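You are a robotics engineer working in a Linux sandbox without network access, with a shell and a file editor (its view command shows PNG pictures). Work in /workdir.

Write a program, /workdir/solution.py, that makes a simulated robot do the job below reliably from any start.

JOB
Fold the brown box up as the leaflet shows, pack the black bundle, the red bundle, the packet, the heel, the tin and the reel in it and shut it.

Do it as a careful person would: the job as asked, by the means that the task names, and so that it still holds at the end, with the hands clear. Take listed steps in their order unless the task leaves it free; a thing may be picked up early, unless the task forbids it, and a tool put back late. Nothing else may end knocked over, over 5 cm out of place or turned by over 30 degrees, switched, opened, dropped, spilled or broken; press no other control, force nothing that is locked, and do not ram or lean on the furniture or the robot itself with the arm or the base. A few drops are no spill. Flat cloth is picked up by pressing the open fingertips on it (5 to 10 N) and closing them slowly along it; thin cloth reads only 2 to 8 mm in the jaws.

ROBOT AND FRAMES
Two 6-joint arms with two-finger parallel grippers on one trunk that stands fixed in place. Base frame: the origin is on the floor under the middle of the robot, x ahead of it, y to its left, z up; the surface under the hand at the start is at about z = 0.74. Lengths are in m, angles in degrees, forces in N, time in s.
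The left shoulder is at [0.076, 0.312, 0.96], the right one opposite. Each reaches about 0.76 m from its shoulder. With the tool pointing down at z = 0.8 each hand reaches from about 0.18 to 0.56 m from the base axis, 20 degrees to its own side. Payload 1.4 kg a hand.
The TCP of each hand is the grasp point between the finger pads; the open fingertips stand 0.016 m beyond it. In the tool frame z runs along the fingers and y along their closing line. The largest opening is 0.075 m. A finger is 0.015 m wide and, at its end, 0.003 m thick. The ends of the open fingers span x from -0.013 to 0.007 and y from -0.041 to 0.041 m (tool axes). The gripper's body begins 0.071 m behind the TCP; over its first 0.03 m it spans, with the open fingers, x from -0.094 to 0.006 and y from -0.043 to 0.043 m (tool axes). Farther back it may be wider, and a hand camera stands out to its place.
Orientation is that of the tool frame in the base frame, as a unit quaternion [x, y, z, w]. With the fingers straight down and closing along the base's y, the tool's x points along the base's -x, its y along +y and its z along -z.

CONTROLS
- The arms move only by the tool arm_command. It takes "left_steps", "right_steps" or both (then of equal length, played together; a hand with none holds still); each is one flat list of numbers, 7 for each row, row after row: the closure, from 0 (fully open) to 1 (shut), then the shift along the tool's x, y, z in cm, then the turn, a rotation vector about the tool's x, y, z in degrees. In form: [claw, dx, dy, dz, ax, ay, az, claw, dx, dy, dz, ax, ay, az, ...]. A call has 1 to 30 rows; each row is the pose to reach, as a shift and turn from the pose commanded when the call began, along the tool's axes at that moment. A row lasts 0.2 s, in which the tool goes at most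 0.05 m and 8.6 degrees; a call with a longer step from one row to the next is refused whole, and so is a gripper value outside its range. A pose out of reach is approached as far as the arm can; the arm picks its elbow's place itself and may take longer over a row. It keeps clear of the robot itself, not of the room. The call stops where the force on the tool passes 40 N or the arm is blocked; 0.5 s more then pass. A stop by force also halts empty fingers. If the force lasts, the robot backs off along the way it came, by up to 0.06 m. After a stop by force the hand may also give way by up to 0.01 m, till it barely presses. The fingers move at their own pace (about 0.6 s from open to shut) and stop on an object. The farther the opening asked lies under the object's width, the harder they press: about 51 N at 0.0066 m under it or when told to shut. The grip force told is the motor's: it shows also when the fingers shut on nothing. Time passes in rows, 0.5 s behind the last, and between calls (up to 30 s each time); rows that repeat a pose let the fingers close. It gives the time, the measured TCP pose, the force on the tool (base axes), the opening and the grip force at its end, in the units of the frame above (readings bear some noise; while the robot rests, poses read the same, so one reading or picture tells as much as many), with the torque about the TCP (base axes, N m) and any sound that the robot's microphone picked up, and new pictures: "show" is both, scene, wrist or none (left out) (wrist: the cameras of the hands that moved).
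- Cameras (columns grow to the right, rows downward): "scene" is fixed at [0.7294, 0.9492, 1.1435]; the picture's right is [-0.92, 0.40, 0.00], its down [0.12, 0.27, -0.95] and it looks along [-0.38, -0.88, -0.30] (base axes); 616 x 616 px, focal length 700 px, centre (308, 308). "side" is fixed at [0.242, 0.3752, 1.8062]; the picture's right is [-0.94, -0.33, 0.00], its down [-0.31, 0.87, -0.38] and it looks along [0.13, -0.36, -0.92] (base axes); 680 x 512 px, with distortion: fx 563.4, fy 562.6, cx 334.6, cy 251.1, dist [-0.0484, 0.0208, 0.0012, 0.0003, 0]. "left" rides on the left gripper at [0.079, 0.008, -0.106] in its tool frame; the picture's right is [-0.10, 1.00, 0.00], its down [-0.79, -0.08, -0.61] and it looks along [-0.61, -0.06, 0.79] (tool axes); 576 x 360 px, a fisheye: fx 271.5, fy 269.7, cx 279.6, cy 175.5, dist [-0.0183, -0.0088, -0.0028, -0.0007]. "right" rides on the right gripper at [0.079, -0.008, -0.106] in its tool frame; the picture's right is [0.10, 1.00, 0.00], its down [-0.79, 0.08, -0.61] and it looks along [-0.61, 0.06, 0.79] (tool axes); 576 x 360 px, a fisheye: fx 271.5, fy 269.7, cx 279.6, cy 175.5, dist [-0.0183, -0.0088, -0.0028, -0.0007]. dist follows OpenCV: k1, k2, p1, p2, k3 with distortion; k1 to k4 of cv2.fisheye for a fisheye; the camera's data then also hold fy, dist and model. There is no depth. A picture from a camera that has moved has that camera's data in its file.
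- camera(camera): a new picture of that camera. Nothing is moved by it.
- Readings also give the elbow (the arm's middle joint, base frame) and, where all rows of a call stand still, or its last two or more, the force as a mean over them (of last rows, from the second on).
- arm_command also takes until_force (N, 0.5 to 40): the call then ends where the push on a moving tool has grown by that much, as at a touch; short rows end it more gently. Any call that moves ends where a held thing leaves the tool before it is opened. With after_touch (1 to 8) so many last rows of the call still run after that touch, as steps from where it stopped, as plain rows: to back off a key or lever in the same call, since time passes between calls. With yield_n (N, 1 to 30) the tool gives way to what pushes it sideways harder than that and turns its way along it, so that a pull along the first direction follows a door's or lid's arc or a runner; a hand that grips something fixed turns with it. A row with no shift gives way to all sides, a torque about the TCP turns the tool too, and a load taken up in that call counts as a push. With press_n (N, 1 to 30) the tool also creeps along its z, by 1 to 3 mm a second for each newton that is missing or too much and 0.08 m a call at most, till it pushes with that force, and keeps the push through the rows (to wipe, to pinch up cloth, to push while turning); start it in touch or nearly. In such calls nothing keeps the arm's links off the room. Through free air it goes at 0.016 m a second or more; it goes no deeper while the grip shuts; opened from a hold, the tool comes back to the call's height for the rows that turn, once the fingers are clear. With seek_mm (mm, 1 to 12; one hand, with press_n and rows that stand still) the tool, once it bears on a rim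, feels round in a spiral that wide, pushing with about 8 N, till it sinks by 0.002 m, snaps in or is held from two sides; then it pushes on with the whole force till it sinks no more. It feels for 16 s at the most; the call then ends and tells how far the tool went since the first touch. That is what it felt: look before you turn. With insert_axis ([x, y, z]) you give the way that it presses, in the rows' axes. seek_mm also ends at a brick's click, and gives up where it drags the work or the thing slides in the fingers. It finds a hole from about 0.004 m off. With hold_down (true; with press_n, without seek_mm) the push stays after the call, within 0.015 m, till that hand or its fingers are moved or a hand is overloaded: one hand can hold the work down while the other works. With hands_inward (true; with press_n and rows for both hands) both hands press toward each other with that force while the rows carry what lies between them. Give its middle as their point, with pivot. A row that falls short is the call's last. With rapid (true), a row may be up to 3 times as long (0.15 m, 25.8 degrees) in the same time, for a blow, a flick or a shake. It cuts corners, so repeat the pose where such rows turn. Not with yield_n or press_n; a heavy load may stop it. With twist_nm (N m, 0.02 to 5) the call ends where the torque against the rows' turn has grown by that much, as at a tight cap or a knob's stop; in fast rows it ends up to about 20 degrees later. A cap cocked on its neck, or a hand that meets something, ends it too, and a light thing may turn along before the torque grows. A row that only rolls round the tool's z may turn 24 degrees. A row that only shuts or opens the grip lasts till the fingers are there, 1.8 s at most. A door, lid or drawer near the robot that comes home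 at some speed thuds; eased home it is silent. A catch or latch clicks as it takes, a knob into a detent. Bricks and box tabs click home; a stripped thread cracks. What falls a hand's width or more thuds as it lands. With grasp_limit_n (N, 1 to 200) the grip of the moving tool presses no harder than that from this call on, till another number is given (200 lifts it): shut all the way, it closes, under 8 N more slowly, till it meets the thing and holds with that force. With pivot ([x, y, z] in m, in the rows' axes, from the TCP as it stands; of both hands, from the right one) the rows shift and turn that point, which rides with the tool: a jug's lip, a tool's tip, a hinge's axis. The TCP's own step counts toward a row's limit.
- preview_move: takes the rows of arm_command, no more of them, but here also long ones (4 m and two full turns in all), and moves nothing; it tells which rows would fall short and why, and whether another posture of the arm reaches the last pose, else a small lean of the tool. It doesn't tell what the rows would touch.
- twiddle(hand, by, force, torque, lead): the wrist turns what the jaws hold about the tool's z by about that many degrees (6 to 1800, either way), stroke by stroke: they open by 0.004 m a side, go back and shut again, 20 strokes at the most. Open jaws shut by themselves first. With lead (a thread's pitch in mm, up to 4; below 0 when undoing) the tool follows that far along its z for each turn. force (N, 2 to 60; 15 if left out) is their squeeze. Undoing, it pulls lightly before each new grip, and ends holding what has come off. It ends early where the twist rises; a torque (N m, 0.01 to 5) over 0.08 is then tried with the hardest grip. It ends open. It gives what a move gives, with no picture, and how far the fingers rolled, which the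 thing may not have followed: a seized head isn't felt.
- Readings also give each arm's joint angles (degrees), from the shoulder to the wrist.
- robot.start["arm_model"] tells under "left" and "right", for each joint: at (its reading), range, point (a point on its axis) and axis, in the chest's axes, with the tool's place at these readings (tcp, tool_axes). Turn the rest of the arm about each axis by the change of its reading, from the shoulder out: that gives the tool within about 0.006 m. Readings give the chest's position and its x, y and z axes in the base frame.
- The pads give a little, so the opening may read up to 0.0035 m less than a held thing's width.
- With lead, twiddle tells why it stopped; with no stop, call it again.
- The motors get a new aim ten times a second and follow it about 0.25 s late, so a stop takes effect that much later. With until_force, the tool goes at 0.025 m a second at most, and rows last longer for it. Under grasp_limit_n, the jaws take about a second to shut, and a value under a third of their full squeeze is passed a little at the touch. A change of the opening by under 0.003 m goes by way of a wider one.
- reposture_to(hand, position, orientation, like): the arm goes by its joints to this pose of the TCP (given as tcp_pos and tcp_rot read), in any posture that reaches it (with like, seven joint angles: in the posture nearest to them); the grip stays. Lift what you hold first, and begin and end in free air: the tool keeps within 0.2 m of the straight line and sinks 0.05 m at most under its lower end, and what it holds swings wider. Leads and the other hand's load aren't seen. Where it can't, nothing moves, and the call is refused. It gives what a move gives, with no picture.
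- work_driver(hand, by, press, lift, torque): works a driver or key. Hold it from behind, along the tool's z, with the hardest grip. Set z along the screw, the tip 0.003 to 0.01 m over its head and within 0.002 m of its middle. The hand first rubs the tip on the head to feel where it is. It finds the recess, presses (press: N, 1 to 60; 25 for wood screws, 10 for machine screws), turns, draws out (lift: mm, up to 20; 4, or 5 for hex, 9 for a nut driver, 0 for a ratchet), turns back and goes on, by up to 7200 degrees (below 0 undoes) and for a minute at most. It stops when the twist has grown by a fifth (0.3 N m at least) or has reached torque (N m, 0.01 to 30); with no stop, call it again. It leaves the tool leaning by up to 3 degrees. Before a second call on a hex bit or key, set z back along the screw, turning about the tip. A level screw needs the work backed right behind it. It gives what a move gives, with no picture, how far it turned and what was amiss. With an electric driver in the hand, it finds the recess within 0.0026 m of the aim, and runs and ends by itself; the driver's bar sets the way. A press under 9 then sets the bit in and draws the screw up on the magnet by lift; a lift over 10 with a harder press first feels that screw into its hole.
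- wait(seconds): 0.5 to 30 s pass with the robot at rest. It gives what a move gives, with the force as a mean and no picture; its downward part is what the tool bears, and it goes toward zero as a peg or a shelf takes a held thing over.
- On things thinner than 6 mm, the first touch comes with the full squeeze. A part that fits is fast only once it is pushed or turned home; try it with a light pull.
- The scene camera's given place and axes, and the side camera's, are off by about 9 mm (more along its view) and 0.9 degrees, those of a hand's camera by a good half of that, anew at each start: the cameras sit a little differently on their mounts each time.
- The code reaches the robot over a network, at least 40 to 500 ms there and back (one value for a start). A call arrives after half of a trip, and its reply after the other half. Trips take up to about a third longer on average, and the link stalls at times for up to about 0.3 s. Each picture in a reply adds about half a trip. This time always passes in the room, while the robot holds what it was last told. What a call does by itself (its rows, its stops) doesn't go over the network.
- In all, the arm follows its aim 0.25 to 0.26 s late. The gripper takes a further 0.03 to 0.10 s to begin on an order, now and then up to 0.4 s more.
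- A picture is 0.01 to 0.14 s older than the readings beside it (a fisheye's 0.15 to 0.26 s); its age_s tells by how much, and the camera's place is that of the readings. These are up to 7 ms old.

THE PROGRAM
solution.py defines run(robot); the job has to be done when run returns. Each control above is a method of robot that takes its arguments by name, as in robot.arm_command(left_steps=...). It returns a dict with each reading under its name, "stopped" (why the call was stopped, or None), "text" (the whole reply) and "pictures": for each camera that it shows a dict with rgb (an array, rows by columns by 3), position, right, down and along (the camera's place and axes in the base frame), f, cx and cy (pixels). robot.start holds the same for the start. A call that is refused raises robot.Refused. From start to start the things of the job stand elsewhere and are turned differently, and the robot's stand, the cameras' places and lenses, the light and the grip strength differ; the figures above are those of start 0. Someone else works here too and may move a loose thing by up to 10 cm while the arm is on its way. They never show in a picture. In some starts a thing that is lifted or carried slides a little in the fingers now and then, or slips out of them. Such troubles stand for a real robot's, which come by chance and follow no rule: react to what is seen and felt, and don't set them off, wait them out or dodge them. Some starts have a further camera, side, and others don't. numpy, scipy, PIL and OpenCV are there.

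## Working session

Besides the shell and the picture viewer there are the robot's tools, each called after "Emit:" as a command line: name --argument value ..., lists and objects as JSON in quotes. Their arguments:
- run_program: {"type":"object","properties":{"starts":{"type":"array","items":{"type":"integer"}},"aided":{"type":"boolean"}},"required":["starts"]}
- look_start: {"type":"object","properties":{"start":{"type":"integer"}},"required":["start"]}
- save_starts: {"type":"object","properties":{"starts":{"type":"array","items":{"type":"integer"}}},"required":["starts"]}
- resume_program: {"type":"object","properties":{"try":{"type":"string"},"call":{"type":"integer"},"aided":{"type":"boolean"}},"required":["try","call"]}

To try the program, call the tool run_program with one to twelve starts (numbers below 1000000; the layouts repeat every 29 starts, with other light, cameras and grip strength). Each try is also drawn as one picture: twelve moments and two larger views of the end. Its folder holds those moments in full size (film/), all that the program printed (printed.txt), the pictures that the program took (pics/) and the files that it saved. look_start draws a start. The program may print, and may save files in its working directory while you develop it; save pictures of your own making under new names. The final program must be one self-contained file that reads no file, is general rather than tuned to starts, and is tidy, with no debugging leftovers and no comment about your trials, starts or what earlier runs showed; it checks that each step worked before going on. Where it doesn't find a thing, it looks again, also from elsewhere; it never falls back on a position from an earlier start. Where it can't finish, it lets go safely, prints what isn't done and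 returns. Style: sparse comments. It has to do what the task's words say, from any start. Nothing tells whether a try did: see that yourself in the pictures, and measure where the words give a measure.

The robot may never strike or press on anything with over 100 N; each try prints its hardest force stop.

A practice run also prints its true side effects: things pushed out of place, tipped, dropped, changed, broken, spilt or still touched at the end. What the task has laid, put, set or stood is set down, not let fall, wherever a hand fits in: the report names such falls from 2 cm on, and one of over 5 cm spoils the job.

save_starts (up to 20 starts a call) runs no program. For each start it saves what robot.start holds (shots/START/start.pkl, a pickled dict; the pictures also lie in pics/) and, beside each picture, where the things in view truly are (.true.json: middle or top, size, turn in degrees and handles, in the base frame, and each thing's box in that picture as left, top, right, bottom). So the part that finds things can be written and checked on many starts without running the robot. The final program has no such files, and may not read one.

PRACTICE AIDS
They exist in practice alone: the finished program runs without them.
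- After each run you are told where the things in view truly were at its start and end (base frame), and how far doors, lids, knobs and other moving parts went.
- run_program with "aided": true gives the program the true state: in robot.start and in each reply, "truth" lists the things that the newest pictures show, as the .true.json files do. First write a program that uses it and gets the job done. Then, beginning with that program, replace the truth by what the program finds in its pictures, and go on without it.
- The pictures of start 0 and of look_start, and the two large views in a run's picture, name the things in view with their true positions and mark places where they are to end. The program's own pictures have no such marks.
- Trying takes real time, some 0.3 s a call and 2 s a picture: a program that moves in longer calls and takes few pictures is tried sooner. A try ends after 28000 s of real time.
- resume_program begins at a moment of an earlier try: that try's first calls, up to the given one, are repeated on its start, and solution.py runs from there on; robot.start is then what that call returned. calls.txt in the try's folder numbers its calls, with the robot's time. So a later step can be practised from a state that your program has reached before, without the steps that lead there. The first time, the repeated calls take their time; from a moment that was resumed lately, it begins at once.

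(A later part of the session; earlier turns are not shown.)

```bash
cd /workdir && cat src/g_moves.py src/h_fold.py
```

```text
# ---- looking and moving

# Fingertip places over the table with their leans, for the survey and for measuring the arms' errors.
WATCH = (335, 240, 250, 6, 24, 110)
SURVEY = [(300, 230, 255, 8, 0, 180), (470, 290, 225, 10, 0, 90), (310, 270, 250, 8, 0, 90), WATCH]
TOUR = [(300, 200, 100, 0, 0, 150), (330, 80, 85, 0, 0, 180), (350, 25, 85, 15, 25, 180), (460, 40, 90, 15, 22, 180),
        (360, 130, 95, 10, 45, 180), (430, 130, 90, 22, 0, 180), (455, 110, 90, -4, 5, 160), (490, 220, 90, 0, 0, 110),
        (450, 50, 150, -8, 32, 110), (400, -30, 100, 28, 15, 90), (390, 75, 85, 0, 0, 90), (290, 10, 100, 0, 25, 90),
        (290, 70, 90, 8, -12, 80), (270, 140, 110, 0, 40, 95), WATCH]
CAMERA_SIGMA = np.repeat([2.5, 0.6], 3)


class Worker:
    def __init__(self, robot):
        self.rig = Rig(robot)
        self.hands = self.rig.hands
        self.box, self.white = None, {}
        self.angles, self.doubt = dict.fromkeys(HINGES, 0.0), dict.fromkeys(HINGES, 0.4)
        self.offset = dict.fromkeys(HANDS, np.eye(4))

    def picture(self, hand):
        picture = self.rig.picture(hand)
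        if self.white:
            picture.develop(self.white[hand], self.hands[hand].mount)
        return picture

    def survey(self, poses=SURVEY, hands=HANDS):
        pictures = []
        for place in poses:
            self.rig.move(**{h: [Step(self.over_table(h, *place), 75, pace=40, swing=True), Step()] for h in hands})
            pictures += map(self.picture, hands)
        return pictures

    def calibrate(self):
        """Measures the cameras' mounts and colours and the arms' errors, with the flat blank as the gauge."""
        def sight(pictures, box):
            return Sighting(pictures, box, self.angles, [0.01] * 6, self.doubt, np.repeat([15, 3], 3)).refine()

        pictures = self.survey()
        for name, hand in self.hands.items():
            own = [p for p in pictures if p.hand == name]
            self.white[name], hand.mount = find_white(own), fit_mount(own, hand.mount)
            for picture in own:
                self.rig.locate(picture).develop(self.white[name], hand.mount)
        for _ in range(3):
            box = search_box(pictures, on_table(400, 0), self.angles, 200, 60)
            tours = [self.survey(TOUR, [hand]) for hand in HANDS]
            sightings = [sight([p], box) for p in pictures + tours[0] + tours[1]]
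            good = [s for s in sightings if s.matched > 20 and s.share > 0.85]
            if min(sum(s.pictures[0].hand == hand for s in good) for hand in HANDS) >= 8:
                self.box, misses = calibrate(self.hands, good, box)
                if np.mean(misses > 4) < 0.08:
                    pictures = [self.rig.locate(p) for p in pictures]
                    self.look()
                    if apart(self.box, flat(box))[0] < 40:
                        return pictures
            for hand in self.hands.values():
                hand.arm.set_error(0 * hand.arm.error)
            pictures = self.survey()
        raise Failed("the flat blank was not found")

    def expect(self, doubt, angles):
        self.angles.update(angles)
        self.doubt.update(dict.fromkeys(angles, doubt))

    def look(self, *hands, near=False, tipped=False, scan=()):
        """Updates the box's pose and folds; `near` also keeps what the pictures show of each arm's error."""
        pictures = [self.picture(hand) for hand in hands or HANDS]

        def sight(box, sigma):
            seen = Sighting(pictures, box, self.angles, sigma, self.doubt, CAMERA_SIGMA).refine()
            for hinge in scan:
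                seen.scan(hinge, np.arange(-4, 126, 3.0))
            return seen

        seen = sight(self.box, [8, 8, 5, 3, 3, 4]) if tipped else sight(flat(self.box), [6, 6, 0.3, 0.2, 0.2, 2])
        if seen.share < 0.7 and not tipped:
            wide = sight(search_box(pictures, flat(self.box), self.angles, 120, 30), [10, 10, 0.3, 0.2, 0.2, 4])
            if wide.share > seen.share + 0.15 and wide.matched > seen.matched:
                seen = wide
        self.box, self.angles = seen.box, seen.angles
        self.doubt = {n: min(self.doubt[n], 2 + 1.5 * seen.doubt[n]) for n in HINGES}
        self.offset = dict.fromkeys(HANDS, np.eye(4))
        if near:
            self.offset.update({p.hand: p.T @ inv(camera) for p, camera in zip(pictures, seen.cameras)})
        return seen

    def frame(self, hand):
        return self.offset[hand] @ self.box

    def at(self, hand, tip, z=-Z, x=-X, point=TIP, frame=None):
        m = MIRROR[hand]
        return (self.frame(hand) if frame is None else frame) @ tool(m * tip, m * z, m * x, m * point)

    def over_table(self, hand, x, y, z, *angles):
        return self.at(hand, [x, y, z], *lean(*angles), frame=on_table(0, 0))

    def way(self, hand, v):
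        return self.frame(hand)[:3, :3] @ (MIRROR[hand] * v)

    def where(self, hand, point=TIP):
        return MIRROR[hand] * apply(inv(self.frame(hand)) @ self.hands[hand].T, MIRROR[hand] * point)

    def go(self, hand, *steps, squeeze=None):
        self.rig.move(squeeze, **{hand: steps})

    def attempt(self, hand, *steps, squeeze=None):
        try:
            self.go(hand, *steps, squeeze=squeeze)
        except Stopped:
            return False
        return True

    def eased(self, hand, T):
        """T with the fingers tipped away from the arm's foot as far as its reach demands."""
        arm, tip = self.hands[hand].arm, apply(T, TIP)
        for deg in range(0, 61, 4):
            M = about(tip, np.cross(tip - arm.points[0], Z), deg) @ T
            q, room = arm.solve(M)
            if room > -np.inf and q[2] > 32 and q[3] < arm.high[3] - 4:
                return M
        return T

    def travel(self, hand, T, gap=None, height=110.0, pace=15.0):
        """Up, across and down to T."""
        A = self.hands[hand].goal
        top = max(TABLE + height, min(A[2, 3], T[2, 3]))
        up, over = (self.eased(hand, pose(Z * max(0, top - M[2, 3])) @ M) for M in (A, T))
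        self.go(hand, Step(up, pace=20), Step(over, gap, pace=40, swing=True), Step(T, pace=pace))

    def park(self, *hands):
        for hand in hands or HANDS:
            H, T = self.hands[hand], self.over_table(hand, *WATCH)
            if apart(H.goal, T)[0] > 15:
                up = self.eased(hand, pose(Z * max(0, TABLE + 170 - H.goal[2, 3])) @ H.goal)
                self.go(hand, Step(up, pace=20), Step(T, pace=40, swing=True), Step(gap=75, rows=2))

    def wait(self, seconds):
        for part in range(seconds, 0, -30):
            self.rig.call("wait", seconds=min(part, 30))

    def hold(self, hand, x, y, force, inward):
        """Pins the bottom to the table."""
        leaning = lean(np.interp(x, [0, 100], [10, 15]), inward)
        self.travel(hand, self.at(hand, [x, y, 25], *leaning), 0)
        self.go(hand, Step(self.at(hand, [x, y, -3], *leaning), pace=6))
        self.go(hand, Step(pose(-2 * Z) @ self.hands[hand].T, push=-force * Z, rows=3))

    def let_up(self, hand, by=25):
        self.go(hand, Step(rows=2), Step(self.eased(hand, pose(by * Z) @ self.hands[hand].goal), pace=10))

    def let_go(self, hand, gap=30, by=55):
        H = self.hands[hand]
        if H.push.any():
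            self.attempt(hand, Step(H.T, rows=3))
        self.attempt(hand, Step(None, gap, rows=3))
        self.go(hand, Step(H.goal @ pose(-by * Z), pace=14))

    def against(self, hand, panel, angles, spot, z, x, away=0.0):
        """The pose in which the shut fingers touch a panel's outer face, their tip over this spot of the blank."""
        F, m = frames({**self.angles, **angles})[panel], MIRROR[hand]
        T = tool(apply(F, m * [*spot, 0]), m * z, m * x)
        P = apply(inv(F) @ T, FINGERS)
        depth = P[depth_in(PANELS[panel][3], P) > 0, 2].max()
        return self.frame(hand) @ pose(-(depth + away) * F[:3, 2]) @ T, self.frame(hand)[:3, :3] @ F[:3, 2]

    def grip_on(self, hand, panel, angles, spot, into, flat_side):
        """The pose for gripping a panel at a spot of the blank, the fingers pointing along `into` on it."""
        F, m = frames({**self.angles, **angles})[panel], MIRROR[hand]
        return self.frame(hand) @ F @ tool(m * [*spot, MID], m * [*into, 0], m * [*flat_side, 0])

    def push_over(self, hand, panel, spot, leaning, end, force, back, dwell=0, also=lambda a: {}):
        """Pushes a panel round its crease, leaning on it as hard as it takes, and follows it as it springs back."""
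        H, first, steps = self.hands[hand], self.angles[panel], []

        def at(a, away=0.0):
            return self.against(hand, panel, {panel: a, **also(a)}, spot, *leaning(a), away)

        for a in np.linspace(first, end, int((end - first) / 8) + 2):
            T, normal = at(a)
            steps.append(Step(T, push=normal * force * min(1, (a - first) / 20), pace=6))
        self.go(hand, *steps)
        most = 2.5 * force
        for _ in range(6):
            self.go(hand, Step(T, push=normal * force, pace=5, rows=2))
            short = (apply(T, TIP) - H.tip) @ normal
            if short < 1.5 or force >= most:
                break
            force = min(most, force + 0.8 * short / H.give(normal))
        self.wait(dwell)
        self.go(hand, *[Step(at(a, 3)[0], pace=6) for a in np.linspace(end, end - back, 7)[1:]])


# ---- folding

SIDE_LEANS = leans((90, 10, 45, 180), (135, 10, 25, 180))
EAR_LEANS = {"front": leans((0, 0, 44, 95), (45, 6, 34, 90), (90, 12, 10, 80), (150, 8, -12, 80)),
             "back": leans((0, 0, 28, 180), (90, -6, 5, 180), (150, -3, -10, 160))}
ROLL_LEAN = lean(0, 25, 90)
EDGE_GRIPS = {"wing": ((244, 128), (-0.6, -1), (-1, 0)), "flap": ((301, 36), (-1, -0.6), (0, 1))}


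class Folder(Worker):
    """Card springs back by some 40 %, so every crease is folded well past the angle at which it is to rest."""
    home = grip = None

    def pinch_ear(self, hand):
        """Tries to grip the flat back ear across its width, one finger in the slit beside it."""
        H, gap = self.hands[hand], 58

        def spot(z):
            return self.at(hand, [96, 103, z], *lean(25, 0.5), TIP - Y * gap / 2)

        self.travel(hand, spot(16), gap, height=20 if apart(H.goal, spot(16))[0] < 60 else 110)
        self.look(hand, near=True)
        self.go(hand, Step(spot(8), gap, pace=4))
        self.look(hand, near=True)
        self.attempt(hand, Step(spot(0), pace=3), Step(spot(0), push=-8 * Z, rows=2))
        for opening, rows in ((53, 1), (49, 1), (45.7, 1), (42.5, 3), (39, 1)):
            self.attempt(hand, Step(None, opening, push=-8 * Z, rows=rows))
        if H.gap > 41.3:
            self.attempt(hand, Step(None, 30, push=-6 * Z, rows=2), Step(pose(Z) @ H.T, rows=2))
        return H.gap > 41

    def side_up(self, hand):
        H, name, other = self.hands[hand], hand + " side", OTHER[hand]
        self.hold(other, 0, 65, 18, 25)
        self.look(near=True)
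        for _ in range(8):
            if self.angles[name] > 10:
                break
            if self.pinch_ear(hand):
                crease = apply(self.frame(hand), MIRROR[hand] * [0, 106.5, MID])
                path = [about(crease, SIDE[hand] * self.box[:3, 0], a) @ H.T for a in (8, 16, 24, 32, 40, 48, 30)]
                self.attempt(hand, *[Step(T, pace=4) for T in path])
                self.let_go(hand, 52, 30)
                self.expect(12, {name: 15})
                self.look(near=True)
            else:
                self.let_up(hand, 14)
        else:
            raise Failed("the side wall stayed flat")
        T = self.against(hand, name, {}, (10, 147), *SIDE_LEANS(self.angles[name]), 4)[0]
        self.travel(hand, pose(self.way(hand, [0, 22, 3])) @ T, 0, height=70)
        self.go(hand, Step(T, pace=6))
        self.push_over(hand, name, (10, 145), SIDE_LEANS, 138, 6.5, 62, P['sd'][hand])
        self.expect(10, {name: 82})
        self.let_up(hand, 50)
        self.park(hand)
        self.let_up(other)

    def ear_in(self, hand, which):
        name, wall, leaning = f"{hand} {which} ear", hand + " side", EAR_LEANS[which]
        spot, end, dwell = P[name]
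        T = self.against(hand, name, {}, spot, *leaning(self.angles[name]), 16)[0]
        self.travel(hand, pose(self.way(hand, rot(X, self.angles[wall]) @ Y * 40)) @ T, 0, height=80)
        self.look(near=True)
        side = self.angles[wall]
        self.go(hand, Step(self.against(hand, name, {}, spot, *leaning(self.angles[name]), 16)[0], pace=10))
        self.push_over(hand, name, spot, leaning, end, 1.3, 55, dwell,
                       lambda a: {wall: side + np.interp(a, [0, 10, 40, 90, 150], [0, 18, 18, 4, -3])})
        self.expect(14, {name: 0.57 * end})
        self.expect(7, {wall: side - 4})
        self.let_up(hand, 45)

    def ears_in(self, hand):
        self.hold(OTHER[hand], 112, 42, 15, 22)
        for which, least in EARS.items():
            if self.angles[f"{hand} {which} ear"] < least:
                self.ear_in(hand, which)
        self.park(hand)
        self.let_up(OTHER[hand], 60)

    def take_wall(self, hand):
        """Grips a side wall deep down and stands it upright."""
        H, name = self.hands[hand], hand + " side"

        def at(least=0.0):
            return self.grip_on(hand, name, {name: max(least, self.angles[name])}, (26, 121), (0.14, -1), (-1, 0))

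        self.travel(hand, at() @ pose(-50 * Z), 30, height=125)
        self.look(near=True)
        self.go(hand, Step(at(), pace=8), Step(at(), 0, rows=4))
        self.check_grip(hand, 1, 5)
        self.go(hand, Step(at(86), pace=6))
        self.grip = inv(self.box) @ H.goal
        self.expect(4, {name: 86})

    def check_grip(self, hand, least, most):
        if not least < self.hands[hand].gap < most:
            raise Failed(f"the {hand} hand missed its grip")

    def raise_front(self, hand):
        """Lifts the nose of the box for the hand to grip the front strip, and lowers it while the strip is held up."""
        other, y = OTHER[hand], 10

        def held(lift, back, front, bend, force):
            self.box = self.home @ about(318.7 * X, Y, lift) @ about(79 * X, Y, back)
            T = self.grip_on(hand, "inner", dict(front=front, top=bend / 2, inner=bend / 2), (-157, y), (1, -0.47), (0, 1))
            push = rot(Y, lift + back + front) @ Z * force
            return Step(T, push=push, pace=12), Step(self.box @ self.grip, push=-push - Z * force, pace=12)

        def under(back, front, force, away=0.0):
            self.box = self.home @ about(79 * X, Y, back)
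            T, normal = self.against(hand, "inner", dict(front=front, top=0, inner=0), (-160, y),
                                     rot(Y, -back) @ lean(6, 25)[0], Y, away)
            return Step(T, push=normal * force, pace=8), Step(self.box @ self.grip, push=-Z * 2.5 * force, pace=8)

        def both(at, keys):
            self.rig.move(**dict(zip((hand, other), zip(*(at(*key) for key in keys)))))

        self.offset[hand] = np.eye(4)
        if self.angles["front"] < 35:
            self.go(other, held(0, 5, 0, 0, 0)[1], held(14, 10, 0, 0, 0)[1])
            straight, T = (held(14, 10, self.angles["front"], bend, 0)[0].T for bend in (0, 20))
            self.travel(hand, pose(-40 * straight[:3, 2]) @ T, 66, height=215, pace=14)
            self.go(hand, Step(T, pace=12), Step(T, 0, rows=5))
            self.check_grip(hand, 1, 5)
            both(held, between([(14, 10, 0, 20, 0), (10, 11, 22, 18, 3), (0, 13, 66, 12, 3), (0, 12, 92, 10, 3)], 4))
            both(held, [(0, 14, 60, 4, 0)])
            self.let_go(hand, 30, 40)
            self.go(hand, Step(under(14, 46, 0, 9)[0].T @ pose(-45 * Z), 0, pace=15))
        else:
            self.go(other, under(14, 0, 0)[1])
            self.travel(hand, under(14, self.angles["front"], 0, 9)[0].T @ pose(-45 * Z), 0, height=160)
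        self.go(hand, Step(under(14, max(46, self.angles["front"]), 0, 9)[0].T, pace=10))
        both(under, np.linspace((14, max(52, self.angles["front"]), 1), (0, 78, 3), 4))
        self.expect(6, dict(front=74, top=3, inner=3))

    def pin_wall(self, hand):
        """Stands the gripped wall upright and presses it on the table."""
        turn = about(apply(self.box, MIRROR[hand] * [0, 106.5, MID]), SIDE[hand] * self.box[:3, 0], 4)
        self.go(hand, Step(turn @ self.hands[hand].goal, pace=5), Step(None, push=-22 * Z, rows=3))

    def roll_front(self, hand, y=15):
        """Rolls the inner wall over the ears with the far finger; the near one backs the front wall at the end."""
        H = self.hands[hand]

        def spot(total):
            top = min(90, total * 0.55)
            F = frames(dict(front=90, top=top, inner=total - top))["inner"]
            P = apply(F, [-134.8 - np.interp(total, [0, 40, 90, 130, 180], [39, 40, 41, 38, 34]), y, 0])
            return P - X * np.interp(total, [0, 15, 90, 130], [5, 3, 1.5, 0]), F[:3, 2]

        def step(total, force, slack, rows):
            P_, normal = spot(total)
            gap = max(0, (45 if total < 90 else P_[0] + 80.5) + slack)
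            push = self.way(hand, normal * force * [1 if total < 90 else 0.3, 1, 1])
            return Step(self.at(hand, P_, *ROLL_LEAN, TIP + Y * gap / 2), gap, push, pace=6, rows=rows)

        for a in np.linspace(self.angles["front"], 90, 3)[1:]:
            T, normal = self.against(hand, "inner", dict(front=a), (-166, y), *ROLL_LEAN)
            self.go(hand, Step(T, push=normal * 3, pace=6))
        self.go(hand, step(0, 3, 10, 6))
        self.expect(3, dict(front=90))
        self.expect(40, dict(top=50, inner=10))
        hook(self,'roll0')
        path, total, force = np.array([spot(t)[0] for t in range(181)]), 0, 5.0
        for _ in range(20):
            aim = min(total + 20, 140)
            self.go(hand, step(aim, force, np.interp(aim, [110, 140], [10, 3]), 2))
            total = np.linalg.norm((path - self.where(hand, TIP + Y * H.gap / 2))[:, ::2], axis=1).argmin()
            force = np.clip(force + (aim - total - 4) * 0.15, 3, 16)
            hook(self,f'aim {aim} total {total} force {force:.1f}')
            if total > 130:
                break
        else:
            raise Failed("the inner wall does not pass the ears")
        for total in (150, 165, 180):
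            self.attempt(hand, step(total, force, -1, 3))
        self.attempt(hand, Step(None, 3, rows=2))
        self.expect(4, dict(top=80, inner=100))
        self.expect(3, {f"{h} side": 89 for h in HANDS} | {f"{h} front ear": 90 for h in HANDS})

    def latch_front(self, hand, y=15):
        """Squeezes the double wall and wipes it downward, so that the tabs sink into the bottom."""
        for _ in range(4):
            T = self.at(hand, [self.where(hand)[0], y, 22], *ROLL_LEAN)
            self.attempt(hand, Step(T, 15, pace=6), Step(None, 0, rows=3), squeeze=200)
            self.check_grip(hand, 6, 13)
            for force in (12, 18, 24, 28):
                if self.rig.clicks < 2:
                    self.attempt(hand, Step(None, 0, push=-force * Z, rows=3), squeeze=10)
            self.attempt(hand, Step(None, 15, rows=3), squeeze=200)
            if self.rig.clicks >= 2:
                break

    def front_up(self):
        self.take_wall("right")
        self.raise_front("left")
        self.pin_wall("right")
        self.look(near=True)
        self.roll_front("left")
        self.latch_front("left")
        self.attempt("left", Step(None, 24, rows=2))
        self.go("left", Step(self.at("left", [-76, 15, 80], *ROLL_LEAN), pace=12))
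        self.let_go("right")

    def take_front(self, hand):
        """Grips the front wall, leaning out of the other hand's way."""
        def at(z):
            return self.at(hand, [-75.7, 80, z], *lean(0, 44, 90))

        self.travel(hand, at(71), 40, height=90)
        self.look(near=True)
        self.go(hand, Step(at(71), pace=10), Step(at(26), pace=10), Step(at(26), 0, rows=4))
        self.check_grip(hand, 6, 13)
        self.look(near=True)
        self.grip = inv(self.frame(hand)) @ self.hands[hand].T

    def placed(self, hand, x=0.0, y=0.0, yaw=0.0):
        return on_table(self.home[0, 3] + x, 0.3 * self.home[1, 3] + SIDE[hand] * y, SIDE[hand] * yaw)

    def shift_box(self, hand, target):
        """Slides the box by the hand that grips it."""
        T = target @ self.grip
        self.go(hand, Step(self.hands[hand].T, rows=2), Step(T, pace=7), Step(T, push=-4 * Z, rows=2))
        self.box = target

    def edge_pose(self, hand, panel, back, lid, fold):
        return self.grip_on(hand, panel, {"back": back, "lid": lid, panel: fold}, *EDGE_GRIPS[panel.split()[-1]])

    def take_edge(self, hand, panel, height, tipped=False):
        """Grips a wing or the flap, with the jaws turned a little the way it is to fold."""
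        def at(away):
            now = self.angles["back"], self.angles["lid"]
            straight, T = (self.edge_pose(hand, panel, *now, self.angles[panel] + a) for a in (0, 28))
            return pose(-away * straight[:3, 2]) @ T

        self.travel(hand, at(40), 70, height=height)
        self.look(near=True, tipped=tipped)
        self.go(hand, Step(at(40), pace=10), Step(at(0), pace=10), Step(at(0), 0, rows=5))
        self.check_grip(hand, 1, 5)
        self.expect(40, {panel: self.angles[panel] + 28})

    def carry(self, hand, panel, *keys):
        """Leads a gripped panel through rows of: box x, y and yaw, back wall, lid, fold. The other hand leads the box."""
        B = inv(self.placed(hand)) @ self.box
        now = B[0, 3], SIDE[hand] * B[1, 3], SIDE[hand] * heading(B[:3, 0]), *map(self.angles.get, ("back", "lid", panel))
        steps, holds = [], []
        for a, b in zip((now, *keys), keys):
            for key in between([a, b], int(np.abs(np.subtract(b, a)).max() / 8) + 1):
                self.box = self.placed(hand, *key[:3])
                steps.append(Step(self.edge_pose(hand, panel, *key[3:]), pace=16))
                holds.append(Step(self.box @ self.grip, push=-4 * Z, pace=16))
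        self.rig.move(**{hand: steps, OTHER[hand]: holds})

    def back_up(self, hand):
        """The other hand tips the box for this one to take its wing, and lowers it while the lid is drawn upright."""
        other, first, wing = OTHER[hand], flat(self.box), hand + " wing"

        def at(yaw, tip, start=self.placed(hand)):
            turn = about(apply(start, -79 * X), Z, SIDE[hand] * yaw)
            return pose([yaw / 3, 0, min(tip / 2, 6)]) @ turn @ start @ about(-79 * X, Y, -tip)

        self.go(other, *[Step(at(34 * (t - 0.3) / 0.7, 30 * t, blend(first, self.placed(hand), t)) @ self.grip, pace=14)
                         for t in (0.3, 0.65, 1)])
        self.box = at(34, 30)
        self.expect(2.5, {n: self.angles[n] for n in ("back", "lid", "flap")})
        self.take_edge(hand, wing, 150, tipped=True)
        off, steps, holds = self.box @ inv(at(34, 30)), [], []
        for t, back, lid, force in zip((0.2, 0.4, 0.6, 0.8, 1, 1, 1, 1), (14, 28, 42, 56, 70, 85, 98, 108),
                                       (-2, -4, -6, -8, -10, -13, -16, -18), (1.3, 2, 2.4, 2.7, 3, 4, 5, 5.5)):
            B = at(34 - 14 * back / 108, 30 * (1 - t))
            self.box = blend(off @ B, B, t)
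            push = self.box[:3, :3] @ rot(Y, -back) @ Z * force
            steps.append(Step(self.edge_pose(hand, wing, back, lid, 28), push=push, pace=16))
            holds.append(Step(B @ self.grip, push=-push / 2 - 14 * t * t * Z, pace=16))
        self.rig.move(**{hand: steps, other: holds})
        self.rig.move(**{hand: [Step(self.edge_pose(hand, wing, 60, 0, 28), pace=16)],
                         other: [Step(B @ self.grip, push=-5 * Z)]})
        self.expect(25, dict(back=60, lid=0))

    def wing_in(self, hand):
        other, wing, first = OTHER[hand], hand + " wing", self.angles["back"] < 20
        self.take_front(other)
        if first:
            self.back_up(hand)
        else:
            self.shift_box(other, self.placed(hand, -5, 0, 12))
            self.take_edge(hand, wing, 170)
        self.carry(hand, wing, (5, 0, 0, 45, 62 if first else 45, max(50, self.angles[wing])), (30, 10, -18, 45, 45, 120),
                   (45, 20, -30, 45, 52, 166), (25, 10, -18, 42, 36, 120), (5, 0, -5, 40, 32, 90))
        self.let_go(hand, 40)
        self.expect(8, {"back": 35, "lid": 18, wing: 87})
        self.park(hand)
        self.shift_box(other, self.placed(hand))
        self.let_go(other, 40)

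    def flap_in(self):
        self.take_front("right")
        self.shift_box("right", self.placed("left", -40, 0, 36))
        self.take_edge("left", "flap", 200)
        self.carry("left", "flap", (-10, 0, 15, 20, 8, 140), (-5, 0, 15, 34, 16, 74))
        self.let_go("left", 40)
        self.expect(8, dict(back=27, lid=18, flap=70))
        self.park("left")
        self.shift_box("right", self.placed("left", -5))
        self.let_go("right", 40)


EARS = {"front": 70, "back": 85}
```

```bash
cd /workdir && cat src/i_pack.py t/dbg.py t/x2.py t/x3.py
```

```text
# ---- moving the things and the blank

GRASP = np.array([-1.0, 0.0, 14.5])
SLOTS = {"packet": (-25, 73, 180), "black bundle": (0, 29, 180), "reel": (40, 77, 90),
         "red bundle": (0, -22, 180), "tin": (34, -78, -90), "heel": (-28, -78, -90)}
# Rectangles of the box frame that the blank and the low grippers need: x from and to, half width.
BLANK = [(-183, 320, 108), (-136, 272, 157)]
NEEDED = [(-140, 150, 160), (-140, -100, 180), (-15, 55, 242), (70, 150, 180)]
NEEDED_BY_TALL = [(-165, -105, 318), (-165, -25, 250), (-15, 105, 275)]


def beyond(rectangles, P):
    """How far points lie outside all of these rectangles; below zero inside."""
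    x0, x1, half = np.array(rectangles, float).T
    d = np.stack([np.maximum(x0 - P[..., :1], P[..., :1] - x1), np.abs(P[..., 1:2]) - half])
    return (np.linalg.norm(np.maximum(d, 0), axis=0) + np.minimum(d.max(0), 0)).min(-1)


class Packer(Folder):
    def __init__(self, robot):
        super().__init__(robot)
        self.places, self.packed = {}, set()
        self.middle = self.edge = None

    def on_the_table(self, p):
        return self.edge - 40 < p[0] < self.edge + 620 and abs(p[1] - self.middle) < TABLE_HALF + 5

    def locate(self, names, pictures):
        for name in names:
            self.places[name] = find_thing(THINGS[name], pictures, self.on_the_table)

    def find(self, names, pictures=()):
        """Finds things, looking from more and more places."""
        self.locate(names, pictures)
        for poses in (SURVEY[1:], [(*place[:2], 240, *place[3:]) for place in TOUR[:1] + TOUR[5:8]] + SURVEY):
            lost = [name for name in names if self.places[name] is None]
            if lost:
                self.park()
                self.locate(lost, self.survey(poses))

    def glance(self, hand, name):
        """Looks for a thing near its last place; whether it was seen."""
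        last = self.places[name][:3, 3]
        self.places[name] = find_thing(THINGS[name], [self.picture(hand)],
                                       lambda p: np.linalg.norm(p - last) < 130 and self.on_the_table(p), 0.35)
        return self.places[name] is not None

    def hand_for(self, name):
        return "left" if self.places[name][1, 3] > self.box[1, 3] else "right"

    def facing(self, hand, name):
        """The heading of the tool's flat side for gripping a thing."""
        T = self.places[name]
        toward = heading(self.hands[hand].arm.points[0] - T[:3, 3])
        return toward + wrap(heading(T[:3, 0]) - toward, 180) if THINGS[name].period else \
            180 - SIDE[hand] * (70 if T[0, 3] < 300 else 20)

    def radius(self, hand, P):
        return np.linalg.norm((P - self.hands[hand].arm.points[0])[..., :2], axis=-1)

    def least_x(self, hand, name):
        """How near to the robot's body the gripper may take this thing."""
        return np.interp(abs(wrap(self.facing(hand, name) - 180)), [0, 30, 60, 90, 105], [292, 286, 254, 246, 266])

    def in_reach(self, hand, name):
        p = self.places[name][:3, 3]
        return self.radius(hand, p) < 478 and p[0] > self.least_x(hand, name)

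    def room(self, name, P):
        """How far points keep from the other things and from the blank, which they may come closer to."""
        others = [np.linalg.norm(P[..., None, :2] - apply(T, THINGS[n].body)[:, :2], axis=-1).min(-1)
                  for n, T in self.places.items() if n != name and T is not None]
        return np.min(others + [beyond(BLANK, apply(inv(self.box), P)) + 16], 0)

    def drag_goal(self, hand, name):
        """The shift that brings a thing into reach past its neighbours."""
        T, foot = self.places[name], self.hands[hand].arm.points[0]
        p = T[:3, 3]
        if self.radius(hand, p) < 400:
            shifts = [(self.least_x(hand, name) + 25 - p[0]) * X + y * Y for y in range(-40, 41, 10)]
        else:
            shifts = [(foot - p + rot(Z, a) @ (p - foot) * r / self.radius(hand, p)) * [1, 1, 0]
                      for a in range(-24, 25, 3) for r in (440, 455)]

        def merit(shift):
            P = apply(T, THINGS[name].body) + np.linspace(0.2, 1, 17)[:, None, None] * shift
            inside = TABLE_HALF - 25 - abs(p[1] + shift[1] - self.middle)
            return min(self.room(name, P).min(), 22) + 3 * min(inside, 0) - 0.05 * np.linalg.norm(shift)

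        return max(shifts, key=merit)

    def fingertip(self, hand, tip):
        """The pose for pressing on a point. It leans only about the closing line, which keeps the pads lowest."""
        out, far = unit((tip - self.hands[hand].arm.points[0]) * [1, 1, 0]), self.radius(hand, tip)
        tilt = np.interp(far, [460, 555, 600, 640, 668], [0, 20, 30, 40, 44]) - 15 * ramp(tip[0], 330, 270)
        return tool(tip - out * max(0, far - 680 + (tip[2] - TABLE) / 3), rot(np.cross(out, Z), tilt) @ -Z, -out)

    def drag(self, hand, name):
        """Draws a thing into reach with the shut fingers on its top, for as long as they stay on it."""
        H, thing = self.hands[hand], THINGS[name]

        def at(lift, shift=0.0):
            return self.fingertip(hand, self.places[name][:3, 3] + Z * (thing.height + lift) + shift)

        self.travel(hand, at(35), 0, height=130)
        for _ in range(2):
            before = self.places[name]
            if not self.glance(hand, name) or self.in_reach(hand, name):
                return
            self.go(hand, Step(at(20), pace=12))
            if apart(before, self.places[name])[0] < 15:
                break
        shift = self.drag_goal(hand, name)
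        self.go(hand, Step(at(0), pace=5), Step(at(-1), push=-4 * Z, rows=2))
        for t in np.linspace(0, 1, int(np.linalg.norm(shift) / 45) + 2):
            self.go(hand, Step(at(-1, t * shift), push=1.5 * min(1, 9 * t) * unit(shift) - 4 * Z, pace=10))
            if H.tip[2] < TABLE + thing.height - 10:
                break
        self.places[name] = pose(t * shift) @ self.places[name] if t == 1 else None
        self.let_up(hand, 45)

    def pick(self, hand, name):
        """Grips a thing from above and lifts it. Gives how high the fingertips are when the thing stands, or None."""
        H, opening = self.hands[hand], min(75, THINGS[name].width + 28)

        def at(z):
            return tool(self.places[name][:3, 3] + z * Z, -Z, rot(Z, self.facing(hand, name)) @ X, GRASP)

        self.travel(hand, at(55), opening, height=130)
        for _ in range(4):
            before = at(55)
            if not self.glance(hand, name) or not self.in_reach(hand, name):
                return None
            self.go(hand, Step(at(55), pace=20))
            shift, turn = apart(before, at(55))
            if shift < 8 and turn < 12:
                break
        self.go(hand, Step(at(2), pace=10), Step(at(0), push=-2 * Z, rows=2))
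        felt = H.tip[2] - TABLE
        if felt < 12:
            self.go(hand, Step(at(felt + 4), rows=2), Step(None, 0, rows=6), squeeze=35)
            height = H.tip[2] - TABLE - felt
            if H.gap > 18 and self.attempt(hand, Step(at(30), pace=8)) and H.gap > 18:
                return height
            self.attempt(hand, Step(None, opening, rows=3), squeeze=200)
        self.let_up(hand, 50)
        return None

    def bring(self, name, target=None, over=45):
        """Gets a thing into reach, and sets it down at target(hand): its foot there, the tool's x along that x."""
        for _ in range(7):
            if self.places[name] is None:
                self.find([name])
            if self.places[name] is None:
                break
            hand = self.hand_for(name)
            H = self.hands[hand]
            self.park(OTHER[hand])
            try:
                if not self.in_reach(hand, name):
                    self.drag(hand, name)
                    continue
                if target is None:
                    return
                height = self.pick(hand, name)
                if height is None:
                    continue
                goal = target(hand)

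                def at(z):
                    return tool(goal[:3, 3] + (height + z) * Z, -Z, goal[:3, 0], GRASP)

                self.travel(hand, at(20), height=over + height, pace=10)
                self.check_grip(hand, 18, 65)
                self.go(hand, Step(at(1), pace=4), Step(at(0), push=-1.5 * Z, rows=2))
                self.attempt(hand, Step(H.T), Step(None, H.gap + 10, rows=3), squeeze=200)
                self.let_up(hand, over)
                self.places[name] = goal
                return
            except Failed:
                self.recover()
                self.places[name] = None
        raise Failed(f"the {name} could not be moved")

    def recover(self):
        """Takes the load off both hands, opens them and draws them back."""
        for hand, H in self.hands.items():
            self.attempt(hand, Step(H.T, rows=2))
        for hand, H in self.hands.items():
            if H.tip[2] < TABLE + 200:
                self.attempt(hand, Step(None, min(75, H.gap + 16) * (H.gap > 1), rows=3), squeeze=200)
                self.attempt(hand, Step(self.eased(hand, H.goal @ pose(-50 * Z)), pace=12))
        self.park()

    def at_home(self):
        far, turn = apart(self.box, self.home)
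        return far < 11 and turn < 3.5

    def spot_for(self, hand, name):
        """A place for a thing that is in the way, or None if none is better than its own."""
        thing = THINGS[name]
        rim = thing.body * [1, 1, 0]

        def cost(P, margin):
            needed = beyond(NEEDED + NEEDED_BY_TALL * (thing.height > 25), apply(inv(self.home), P)).min(-1)
            swept = np.min([beyond(BLANK, apply(inv(blend(self.box, self.home, t)), P)).min(-1)
                            for t in np.linspace(0, 1, 6)], 0)
            near_edge = np.interp(P[..., 0].mean(-1) - self.edge, [100, 200], [1, 1 if self.at_home() else 0.08])
            return np.maximum(margin - needed, 0) + near_edge * np.maximum(margin - swept, 0)

        now = cost(apply(self.places[name], rim), 0)
        if now < 5:
            return None
        spots = np.array([on_table(x, y, yaw) for x in np.arange(max(self.edge + 25, 260), 560, 10)
                          for y in self.middle + SIDE[hand] * np.arange(90, TABLE_HALF - 17, 7)
                          for yaw in (180 - 70 * SIDE[hand], 180)[:1 + (x > 298)]])
        P = np.array([apply(T, rim) for T in spots])
        jaws = np.array([apply(T, np.c_[oblong(20, thing.width + 40), np.zeros(4)]) for T in spots])
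        room = np.minimum(self.room(name, P).min(1), self.room(name, jaws).min(1) + 10)
        reach = self.radius(hand, spots[:, :3, 3])
        free = (room > 22) & (reach > 205) & (reach < 465)
        total = cost(P, 5) + 0.1 * np.maximum(45 - room, 0) + 0.005 * np.abs(spots[:, :2, 3] - self.places[name][:2, 3]).sum(1)
        total += 0.1 * np.maximum(np.abs(spots[:, 1, 3] - self.middle) - TABLE_HALF + 50, 0) + 1e3 * ~free
        return spots[total.argmin()] if total.min() < now else None

    def slide_blank(self):
        """Slides the flat blank home under the fingertips of both hands, far enough apart to turn it."""
        def at(hand, box, z):
            return self.fingertip(hand, apply(box, MIRROR[hand] * [68, 97, z]))

        for hand in HANDS:
            self.travel(hand, at(hand, self.box, 40), 0)
        self.look()
        self.rig.move(**{h: [Step(at(h, self.box, 25), pace=12), Step(at(h, self.box, 1), pace=6),
                             Step(at(h, self.box, 0), push=-6 * Z, rows=2)] for h in HANDS})
        far, turn = apart(self.box, self.home)
        path = [blend(flat(self.box), self.home, t) for t in np.linspace(0, 1, int(far / 8 + turn / 4) + 2)[1:]]
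        pulls = dict.fromkeys(HANDS, np.zeros(3))
        for _ in range(6):
            self.rig.move(**{h: [Step(at(h, B, 0), push=pulls[h] - 6 * Z) for B in path] for h in HANDS})
            short = {h: (apply(at(h, self.home, 0), TIP) - H.tip) * [1, 1, 0] for h, H in self.hands.items()}
            if max(map(np.linalg.norm, short.values())) < 3:
                break
            pulls = {h: np.clip(pulls[h] + 0.8 * v / self.hands[h].give(unit(v)), -7, 7) for h, v in short.items()}
            path = [self.home] * 2
        self.box = self.home
        self.rig.move(**{h: [Step(push=-3 * Z, rows=2), Step(at(h, self.box, 30), pace=10)] for h in HANDS})

    def clear_away(self, name):
        if self.places[name] is not None and self.at_home():
            self.bring(name)
        spot = None if self.places[name] is None else self.spot_for(self.hand_for(name), name)
        if spot is not None:
            self.bring(name, lambda hand: spot)

    def prepare(self):
        """Brings the blank square in front of the robot, and the things into reach but out of the way."""
        pictures = self.calibrate()
        self.edge = apply(self.box, [(-181, 100, 0), (-181, -100, 0), (-135, 145, 0), (-135, -145, 0)])[:, 0].min()
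        self.middle = table_middle(pictures, apply(self.box, 70 * X)[1])
        self.home = on_table(np.clip(self.edge + 95, 355, 362), np.clip(self.middle, -30, 30))
        for _ in range(5):
            self.find(THINGS, pictures)
            for name in sorted(THINGS, key=lambda n: 0 if self.places[n] is None else self.places[n][0, 3]):
                self.clear_away(name)
            self.park()
            self.look()
            if self.at_home():
                return
            self.slide_blank()
            pictures = self.survey(SURVEY[1:])
            self.look()
        raise Failed("the blank could not be put in place")

    def slot(self, hand, name):
        x, y, toward = SLOTS[name]
        return self.frame(hand) @ pose([x, y, 3], rot(Z, toward))

    def pack(self, hand):
        """Packs the things on this hand's side."""
        for name in SLOTS:
            if name not in self.packed and SLOTS[name][1] * SIDE[hand] > 0:
                self.bring(name, lambda h: self.slot(h, name), 66)
                self.packed.add(name)
        self.park()

import pickle, time as _time
_print = print
def print(*a):
    line = ' '.join(map(str, a))
    if 'OFFLINE' in globals() or line.startswith(('OOPS', 'calls', 'END')): _print(line)
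    if 'OFFLINE' not in globals(): open('log.txt', 'a').write(line + '\n')
np.set_printoptions(precision=1, suppress=True, linewidth=190)
SHORT = lambda n: n.replace('brown box ', '').replace('right ', 'R').replace('left ', 'L').replace('front ', 'f').replace('back ', 'b').replace('lid ', 'l').replace(' ', '')
KEY = lambda n: (lambda k: {'front wall': 'front', 'wall top': 'top', 'inner wall': 'inner', 'back wall': 'back', 'lid flap': 'flap'}.get(k, k))(n.replace('brown box ', '').replace('lid wing', 'wing'))
D = dict(calls=0, reply={}, shots=[], t0=_time.time(), pics=0)
_call = Rig.call
def _call2(self, control, **a):
    r = _call(self, control, **a); D['calls'] += 1; D['reply'] = r
    for l in r['text'].split('\n'):
        if 'heard' in l: print('   SOUND', D['calls'], l[:120])
    return r
Rig.call = _call2
_picture = Rig.picture
def _picture2(self, name):
    p = _picture(self, name); r = D['reply']; D['pics'] += 1
    p.call = D['calls']; p.truth = {t['name']: t for t in r.get('truth', [])}
    D['shots'].append(dict(call=D['calls'], hand=name, T=p.T, q=p.q, way=p.way, gap=p.gap, truth=p.truth, told=self.hands[name].told, data={k: v for k, v in r['pictures'][name].items() if k != 'rgb'}, hands={h: (H.T, H.gap) for h, H in self.hands.items()}))
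    return p
Rig.picture = _picture2
_send = Rig.send
def _send2(self, rows, *a):
    r = _send(self, rows, *a); short = [l for l in r['text'].split('\n') if 'out of reach' in l]
    if r['stopped'] or short: print('   STOP', D['calls'], list(rows[0]), str(r['stopped'] or short[0][50:])[:110]); return r
    for n in rows[0]:
        H = self.hands[n]; d = apart(H.sent, H.told)
        if np.linalg.norm(H.push) < 0.5 and (d[0] > 24 or d[1] > 7) and len(rows) < 30: print('   OFF', D['calls'], n, '%.0f mm %.1f deg' % d, H.q, H.force)
    return r
Rig.send = _send2
def finish():
    pickle.dump(D['shots'], open('shots.pkl', 'wb'))
    print('calls', D['calls'], 'pics', D['pics'], 'real %.0f' % (_time.time() - D['t0']), 'cpu %.0f' % _time.process_time(), 'start', _time.strftime('%H:%M:%S', _time.gmtime(D['t0'])))
def true_box(tr):
    b = tr.get('brown box')
    if not b: return None
    R = rot(Z, b['yaw'] + 90)
    if b['tilt'] > 2: return pose(np.array(b['centre']) * 1000, R @ rot(Y, -b['tilt'])) @ pose(-1.2 * Z)
    return on_table(b['centre'][0] * 1000, b['centre'][1] * 1000, b['yaw'] + 90)
TR = {}
def status(tag='', keys=None):
    tr = {t['name']: t for t in D['reply'].get('truth', [])}; b = tr.get('brown box')
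    print(f"#{D['calls']}", tag, b and f"({b['centre'][0]*1000:.0f},{b['centre'][1]*1000:.0f}) y{b['yaw']+90:.0f} t{b['tilt']}", ' '.join(f"{SHORT(KEY(n))}={t['now']:.0f}" for n, t in tr.items() if 'now' in t and abs(t['now']) > 2.5 and (keys is None or any(k in KEY(n) for k in keys))))
_look = Worker.look
def _look2(self, *a, **k):
    import sys
    n0 = len(D['shots']); prior = (self.box, dict(self.angles), dict(self.doubt))
    s = _look(self, *a, **k); tr = {}
    for p in s.pictures: tr.update(p.truth)
    for sh in D['shots'][n0:]: sh.update(look=(n0, prior, k), by=sys._getframe(1).f_code.co_name, cal={h: (H.mount, H.arm.error, self.white[h]) for h, H in self.hands.items()})
    B = true_box(tr); e = ''
    if B is not None:
        D.setdefault('M', self.box @ inv(B)); E = inv(D['M'] @ B) @ self.box
        e = f"box err {E[:3,3].round().astype(int).tolist()} {heading(E[:3,0]):.0f}"
    A = {KEY(n): t['now'] for n, t in tr.items() if 'now' in t}
    print(f"#{D['calls']} look {sys._getframe(1).f_code.co_name} {''.join(p.hand[0] for p in s.pictures)} n{s.matched} s{s.share:.2f} {e}", ' '.join(f"{SHORT(n)}={A[n]:.0f}({self.angles[n]-A[n]:+.0f}{'?'*int(s.doubt[n]>4)})" for n in HINGES if n in A and (abs(self.angles[n] - A[n]) > 4 or prior[2][n] > 6)))
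    return s
Worker.look = _look2
def trace(cls, *names, keys=None):
    for n in names:
        def wrapped(self, *a, _f=getattr(cls, n), _n=n, **k):
            try: r = _f(self, *a, **k)
            except Failed as e: status(f'!! {_n} {e}'); raise
            status(f"{_n} {' '.join(str(x) for x in a if isinstance(x, str))} g{self.hands['left'].gap:.1f}/{self.hands['right'].gap:.1f}", keys); return r
        setattr(cls, n, wrapped)
def save(j, name):
    r = j.rig.robot; j.rig.robot = None; pickle.dump(({k: v for k, v in vars(j).items() if k not in ('rig', 'hands')}, j.rig.clicks, {h: ({k: v for k, v in vars(H).items() if k != 'arm'}, vars(H.arm)) for h, H in j.hands.items()}, D.get('M')), open(name + '.pkl', 'wb')); j.rig.robot = r
    print('== saved', name, 'at call', D['calls'], 't', D['reply'].get('time_s'))
def restore(cls, robot, path):
    import glob
    a, clicks, hands, D['M'] = pickle.load(open(glob.glob(f'/workdir/runs/{path}.pkl')[0], 'rb'))
    j = cls.__new__(cls); vars(j).update(a); j.rig = Rig.__new__(Rig); j.rig.robot, j.rig.clicks, j.rig.still = robot, clicks, False; j.hands = j.rig.hands = {}
    for h, (u, v) in hands.items():
        H = Hand.__new__(Hand); vars(H).update(u); H.arm = Arm.__new__(Arm); vars(H.arm).update(v); j.hands[h] = H; q = H.q; H.read(robot.start)
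        if np.abs(q - H.q).max() > 2: print('restore mismatch', h, H.q - q)
    return j
def oops(e):
    import traceback
    print('OOPS', repr(e)[:200], [f'{f.name}:{f.lineno}' for f in traceback.extract_tb(e.__traceback__) if f.name != 'wrapped'][-6:])
def snap(j, *cams):
    for c in cams: j.rig.call('camera', camera=c)
def tru(n): return next((t for t in D['reply'].get('truth', []) if KEY(t['name']) == n), {})
def see(j, *names):
    got = {}
    for c in ('side', 'scene', 'left', 'right'):
        if all(n in got for n in names): break
        try: j.rig.call('camera', camera=c)
        except Exception: continue
        got.update({KEY(t['name']): t.get('now') for t in D['reply'].get('truth', [])})
    return [got.get(n) for n in names]
def watch_push(every=4):
    po = Worker.push_over
    def po2(s, hand, panel, spot, *a, **k):
        go = Worker.go; par = PANELS[panel][0]
        def go2(s, h, *st, **k):
            for i in range(0, len(st), every):
                go(s, h, *st[i:i + every], **k); e, w = see(s, panel, par); H = s.hands[h]
                F = frames({**s.angles, panel: e or 0, par: w or 0})[panel]; L = apply(inv(s.frame(h) @ F), H.tip) * MIRROR[h]
                print('     ', SHORT(panel), e, 'wall', w, 'tip on blank', L, 'lag', s.frame(h)[:3, :3].T @ (H.tip - apply(H.goal, TIP)), 'F %.1f' % np.linalg.norm(H.push))
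        Worker.go = go2
        try: po(s, hand, panel, spot, *a, **k)
        finally: Worker.go = go
    Worker.push_over = po2
trace(Packer,'slide_blank','drag','pick',keys=())
trace(Folder,'pinch_ear','push_over',keys=('side','ear'))
trace(Folder,'take_wall','raise_front','roll_front','latch_front',keys=('front','top','inner','back'))
trace(Folder,'back_up','take_edge','carry',keys=('back','lid','wing','flap'))
def run(robot):
    j=Packer(robot)
    try:
        j.prepare();print('home',j.home[:2,3],'middle',j.middle,'edge',j.edge,{n:T is not None and apply(inv(j.home),T[:3,3])[:2].round().tolist() for n,T in j.places.items()});save(j,'a')
        for h in HANDS: j.side_up(h);j.park();j.look()
        for h in HANDS[::-1]: j.ears_in(h);j.park();j.look()
        save(j,'c')
        j.front_up();j.park();j.look();save(j,'e')
        for h in HANDS[::-1]: j.wing_in(h);j.park();j.look()
        j.flap_in();j.park();j.look();save(j,'h')
    except Exception as e: oops(e)
    finish()
P={'sd':{'left':30,'right':30},'right front ear':((-120,126),140,15),'right back ear':((122,122),150,15),'left front ear':((-120,126),125,0),'left back ear':((122,122),150,15)}
watch_push()
trace(Folder,'side_up','ears_in',keys=('side','ear'))
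trace(Folder,'take_wall','raise_front','latch_front',keys=('front','top','inner','side'))
def hook(j,tag):
    H=j.hands['left'];print(f"{tag} tip{j.where('left',TIP+Y*H.gap/2)[::2]}",see(j,'front','top','inner','left side','left front ear','right front ear'))
def run(robot):
    j=restore(Packer,robot,'080_start11/b')
    try:
        j.expect(40,{'left side':80,'right side':80});j.look();print(see(j,'left side','right side'))
        if min(j.angles[h+' side'] for h in HANDS)<70: raise Failed('diverged')
        for h in HANDS[::-1]: j.ears_in(h);j.park();j.look()
        save(j,'c')
        j.front_up();j.park();j.look();save(j,'e')
    except Exception as e: oops(e)
    finish()
```

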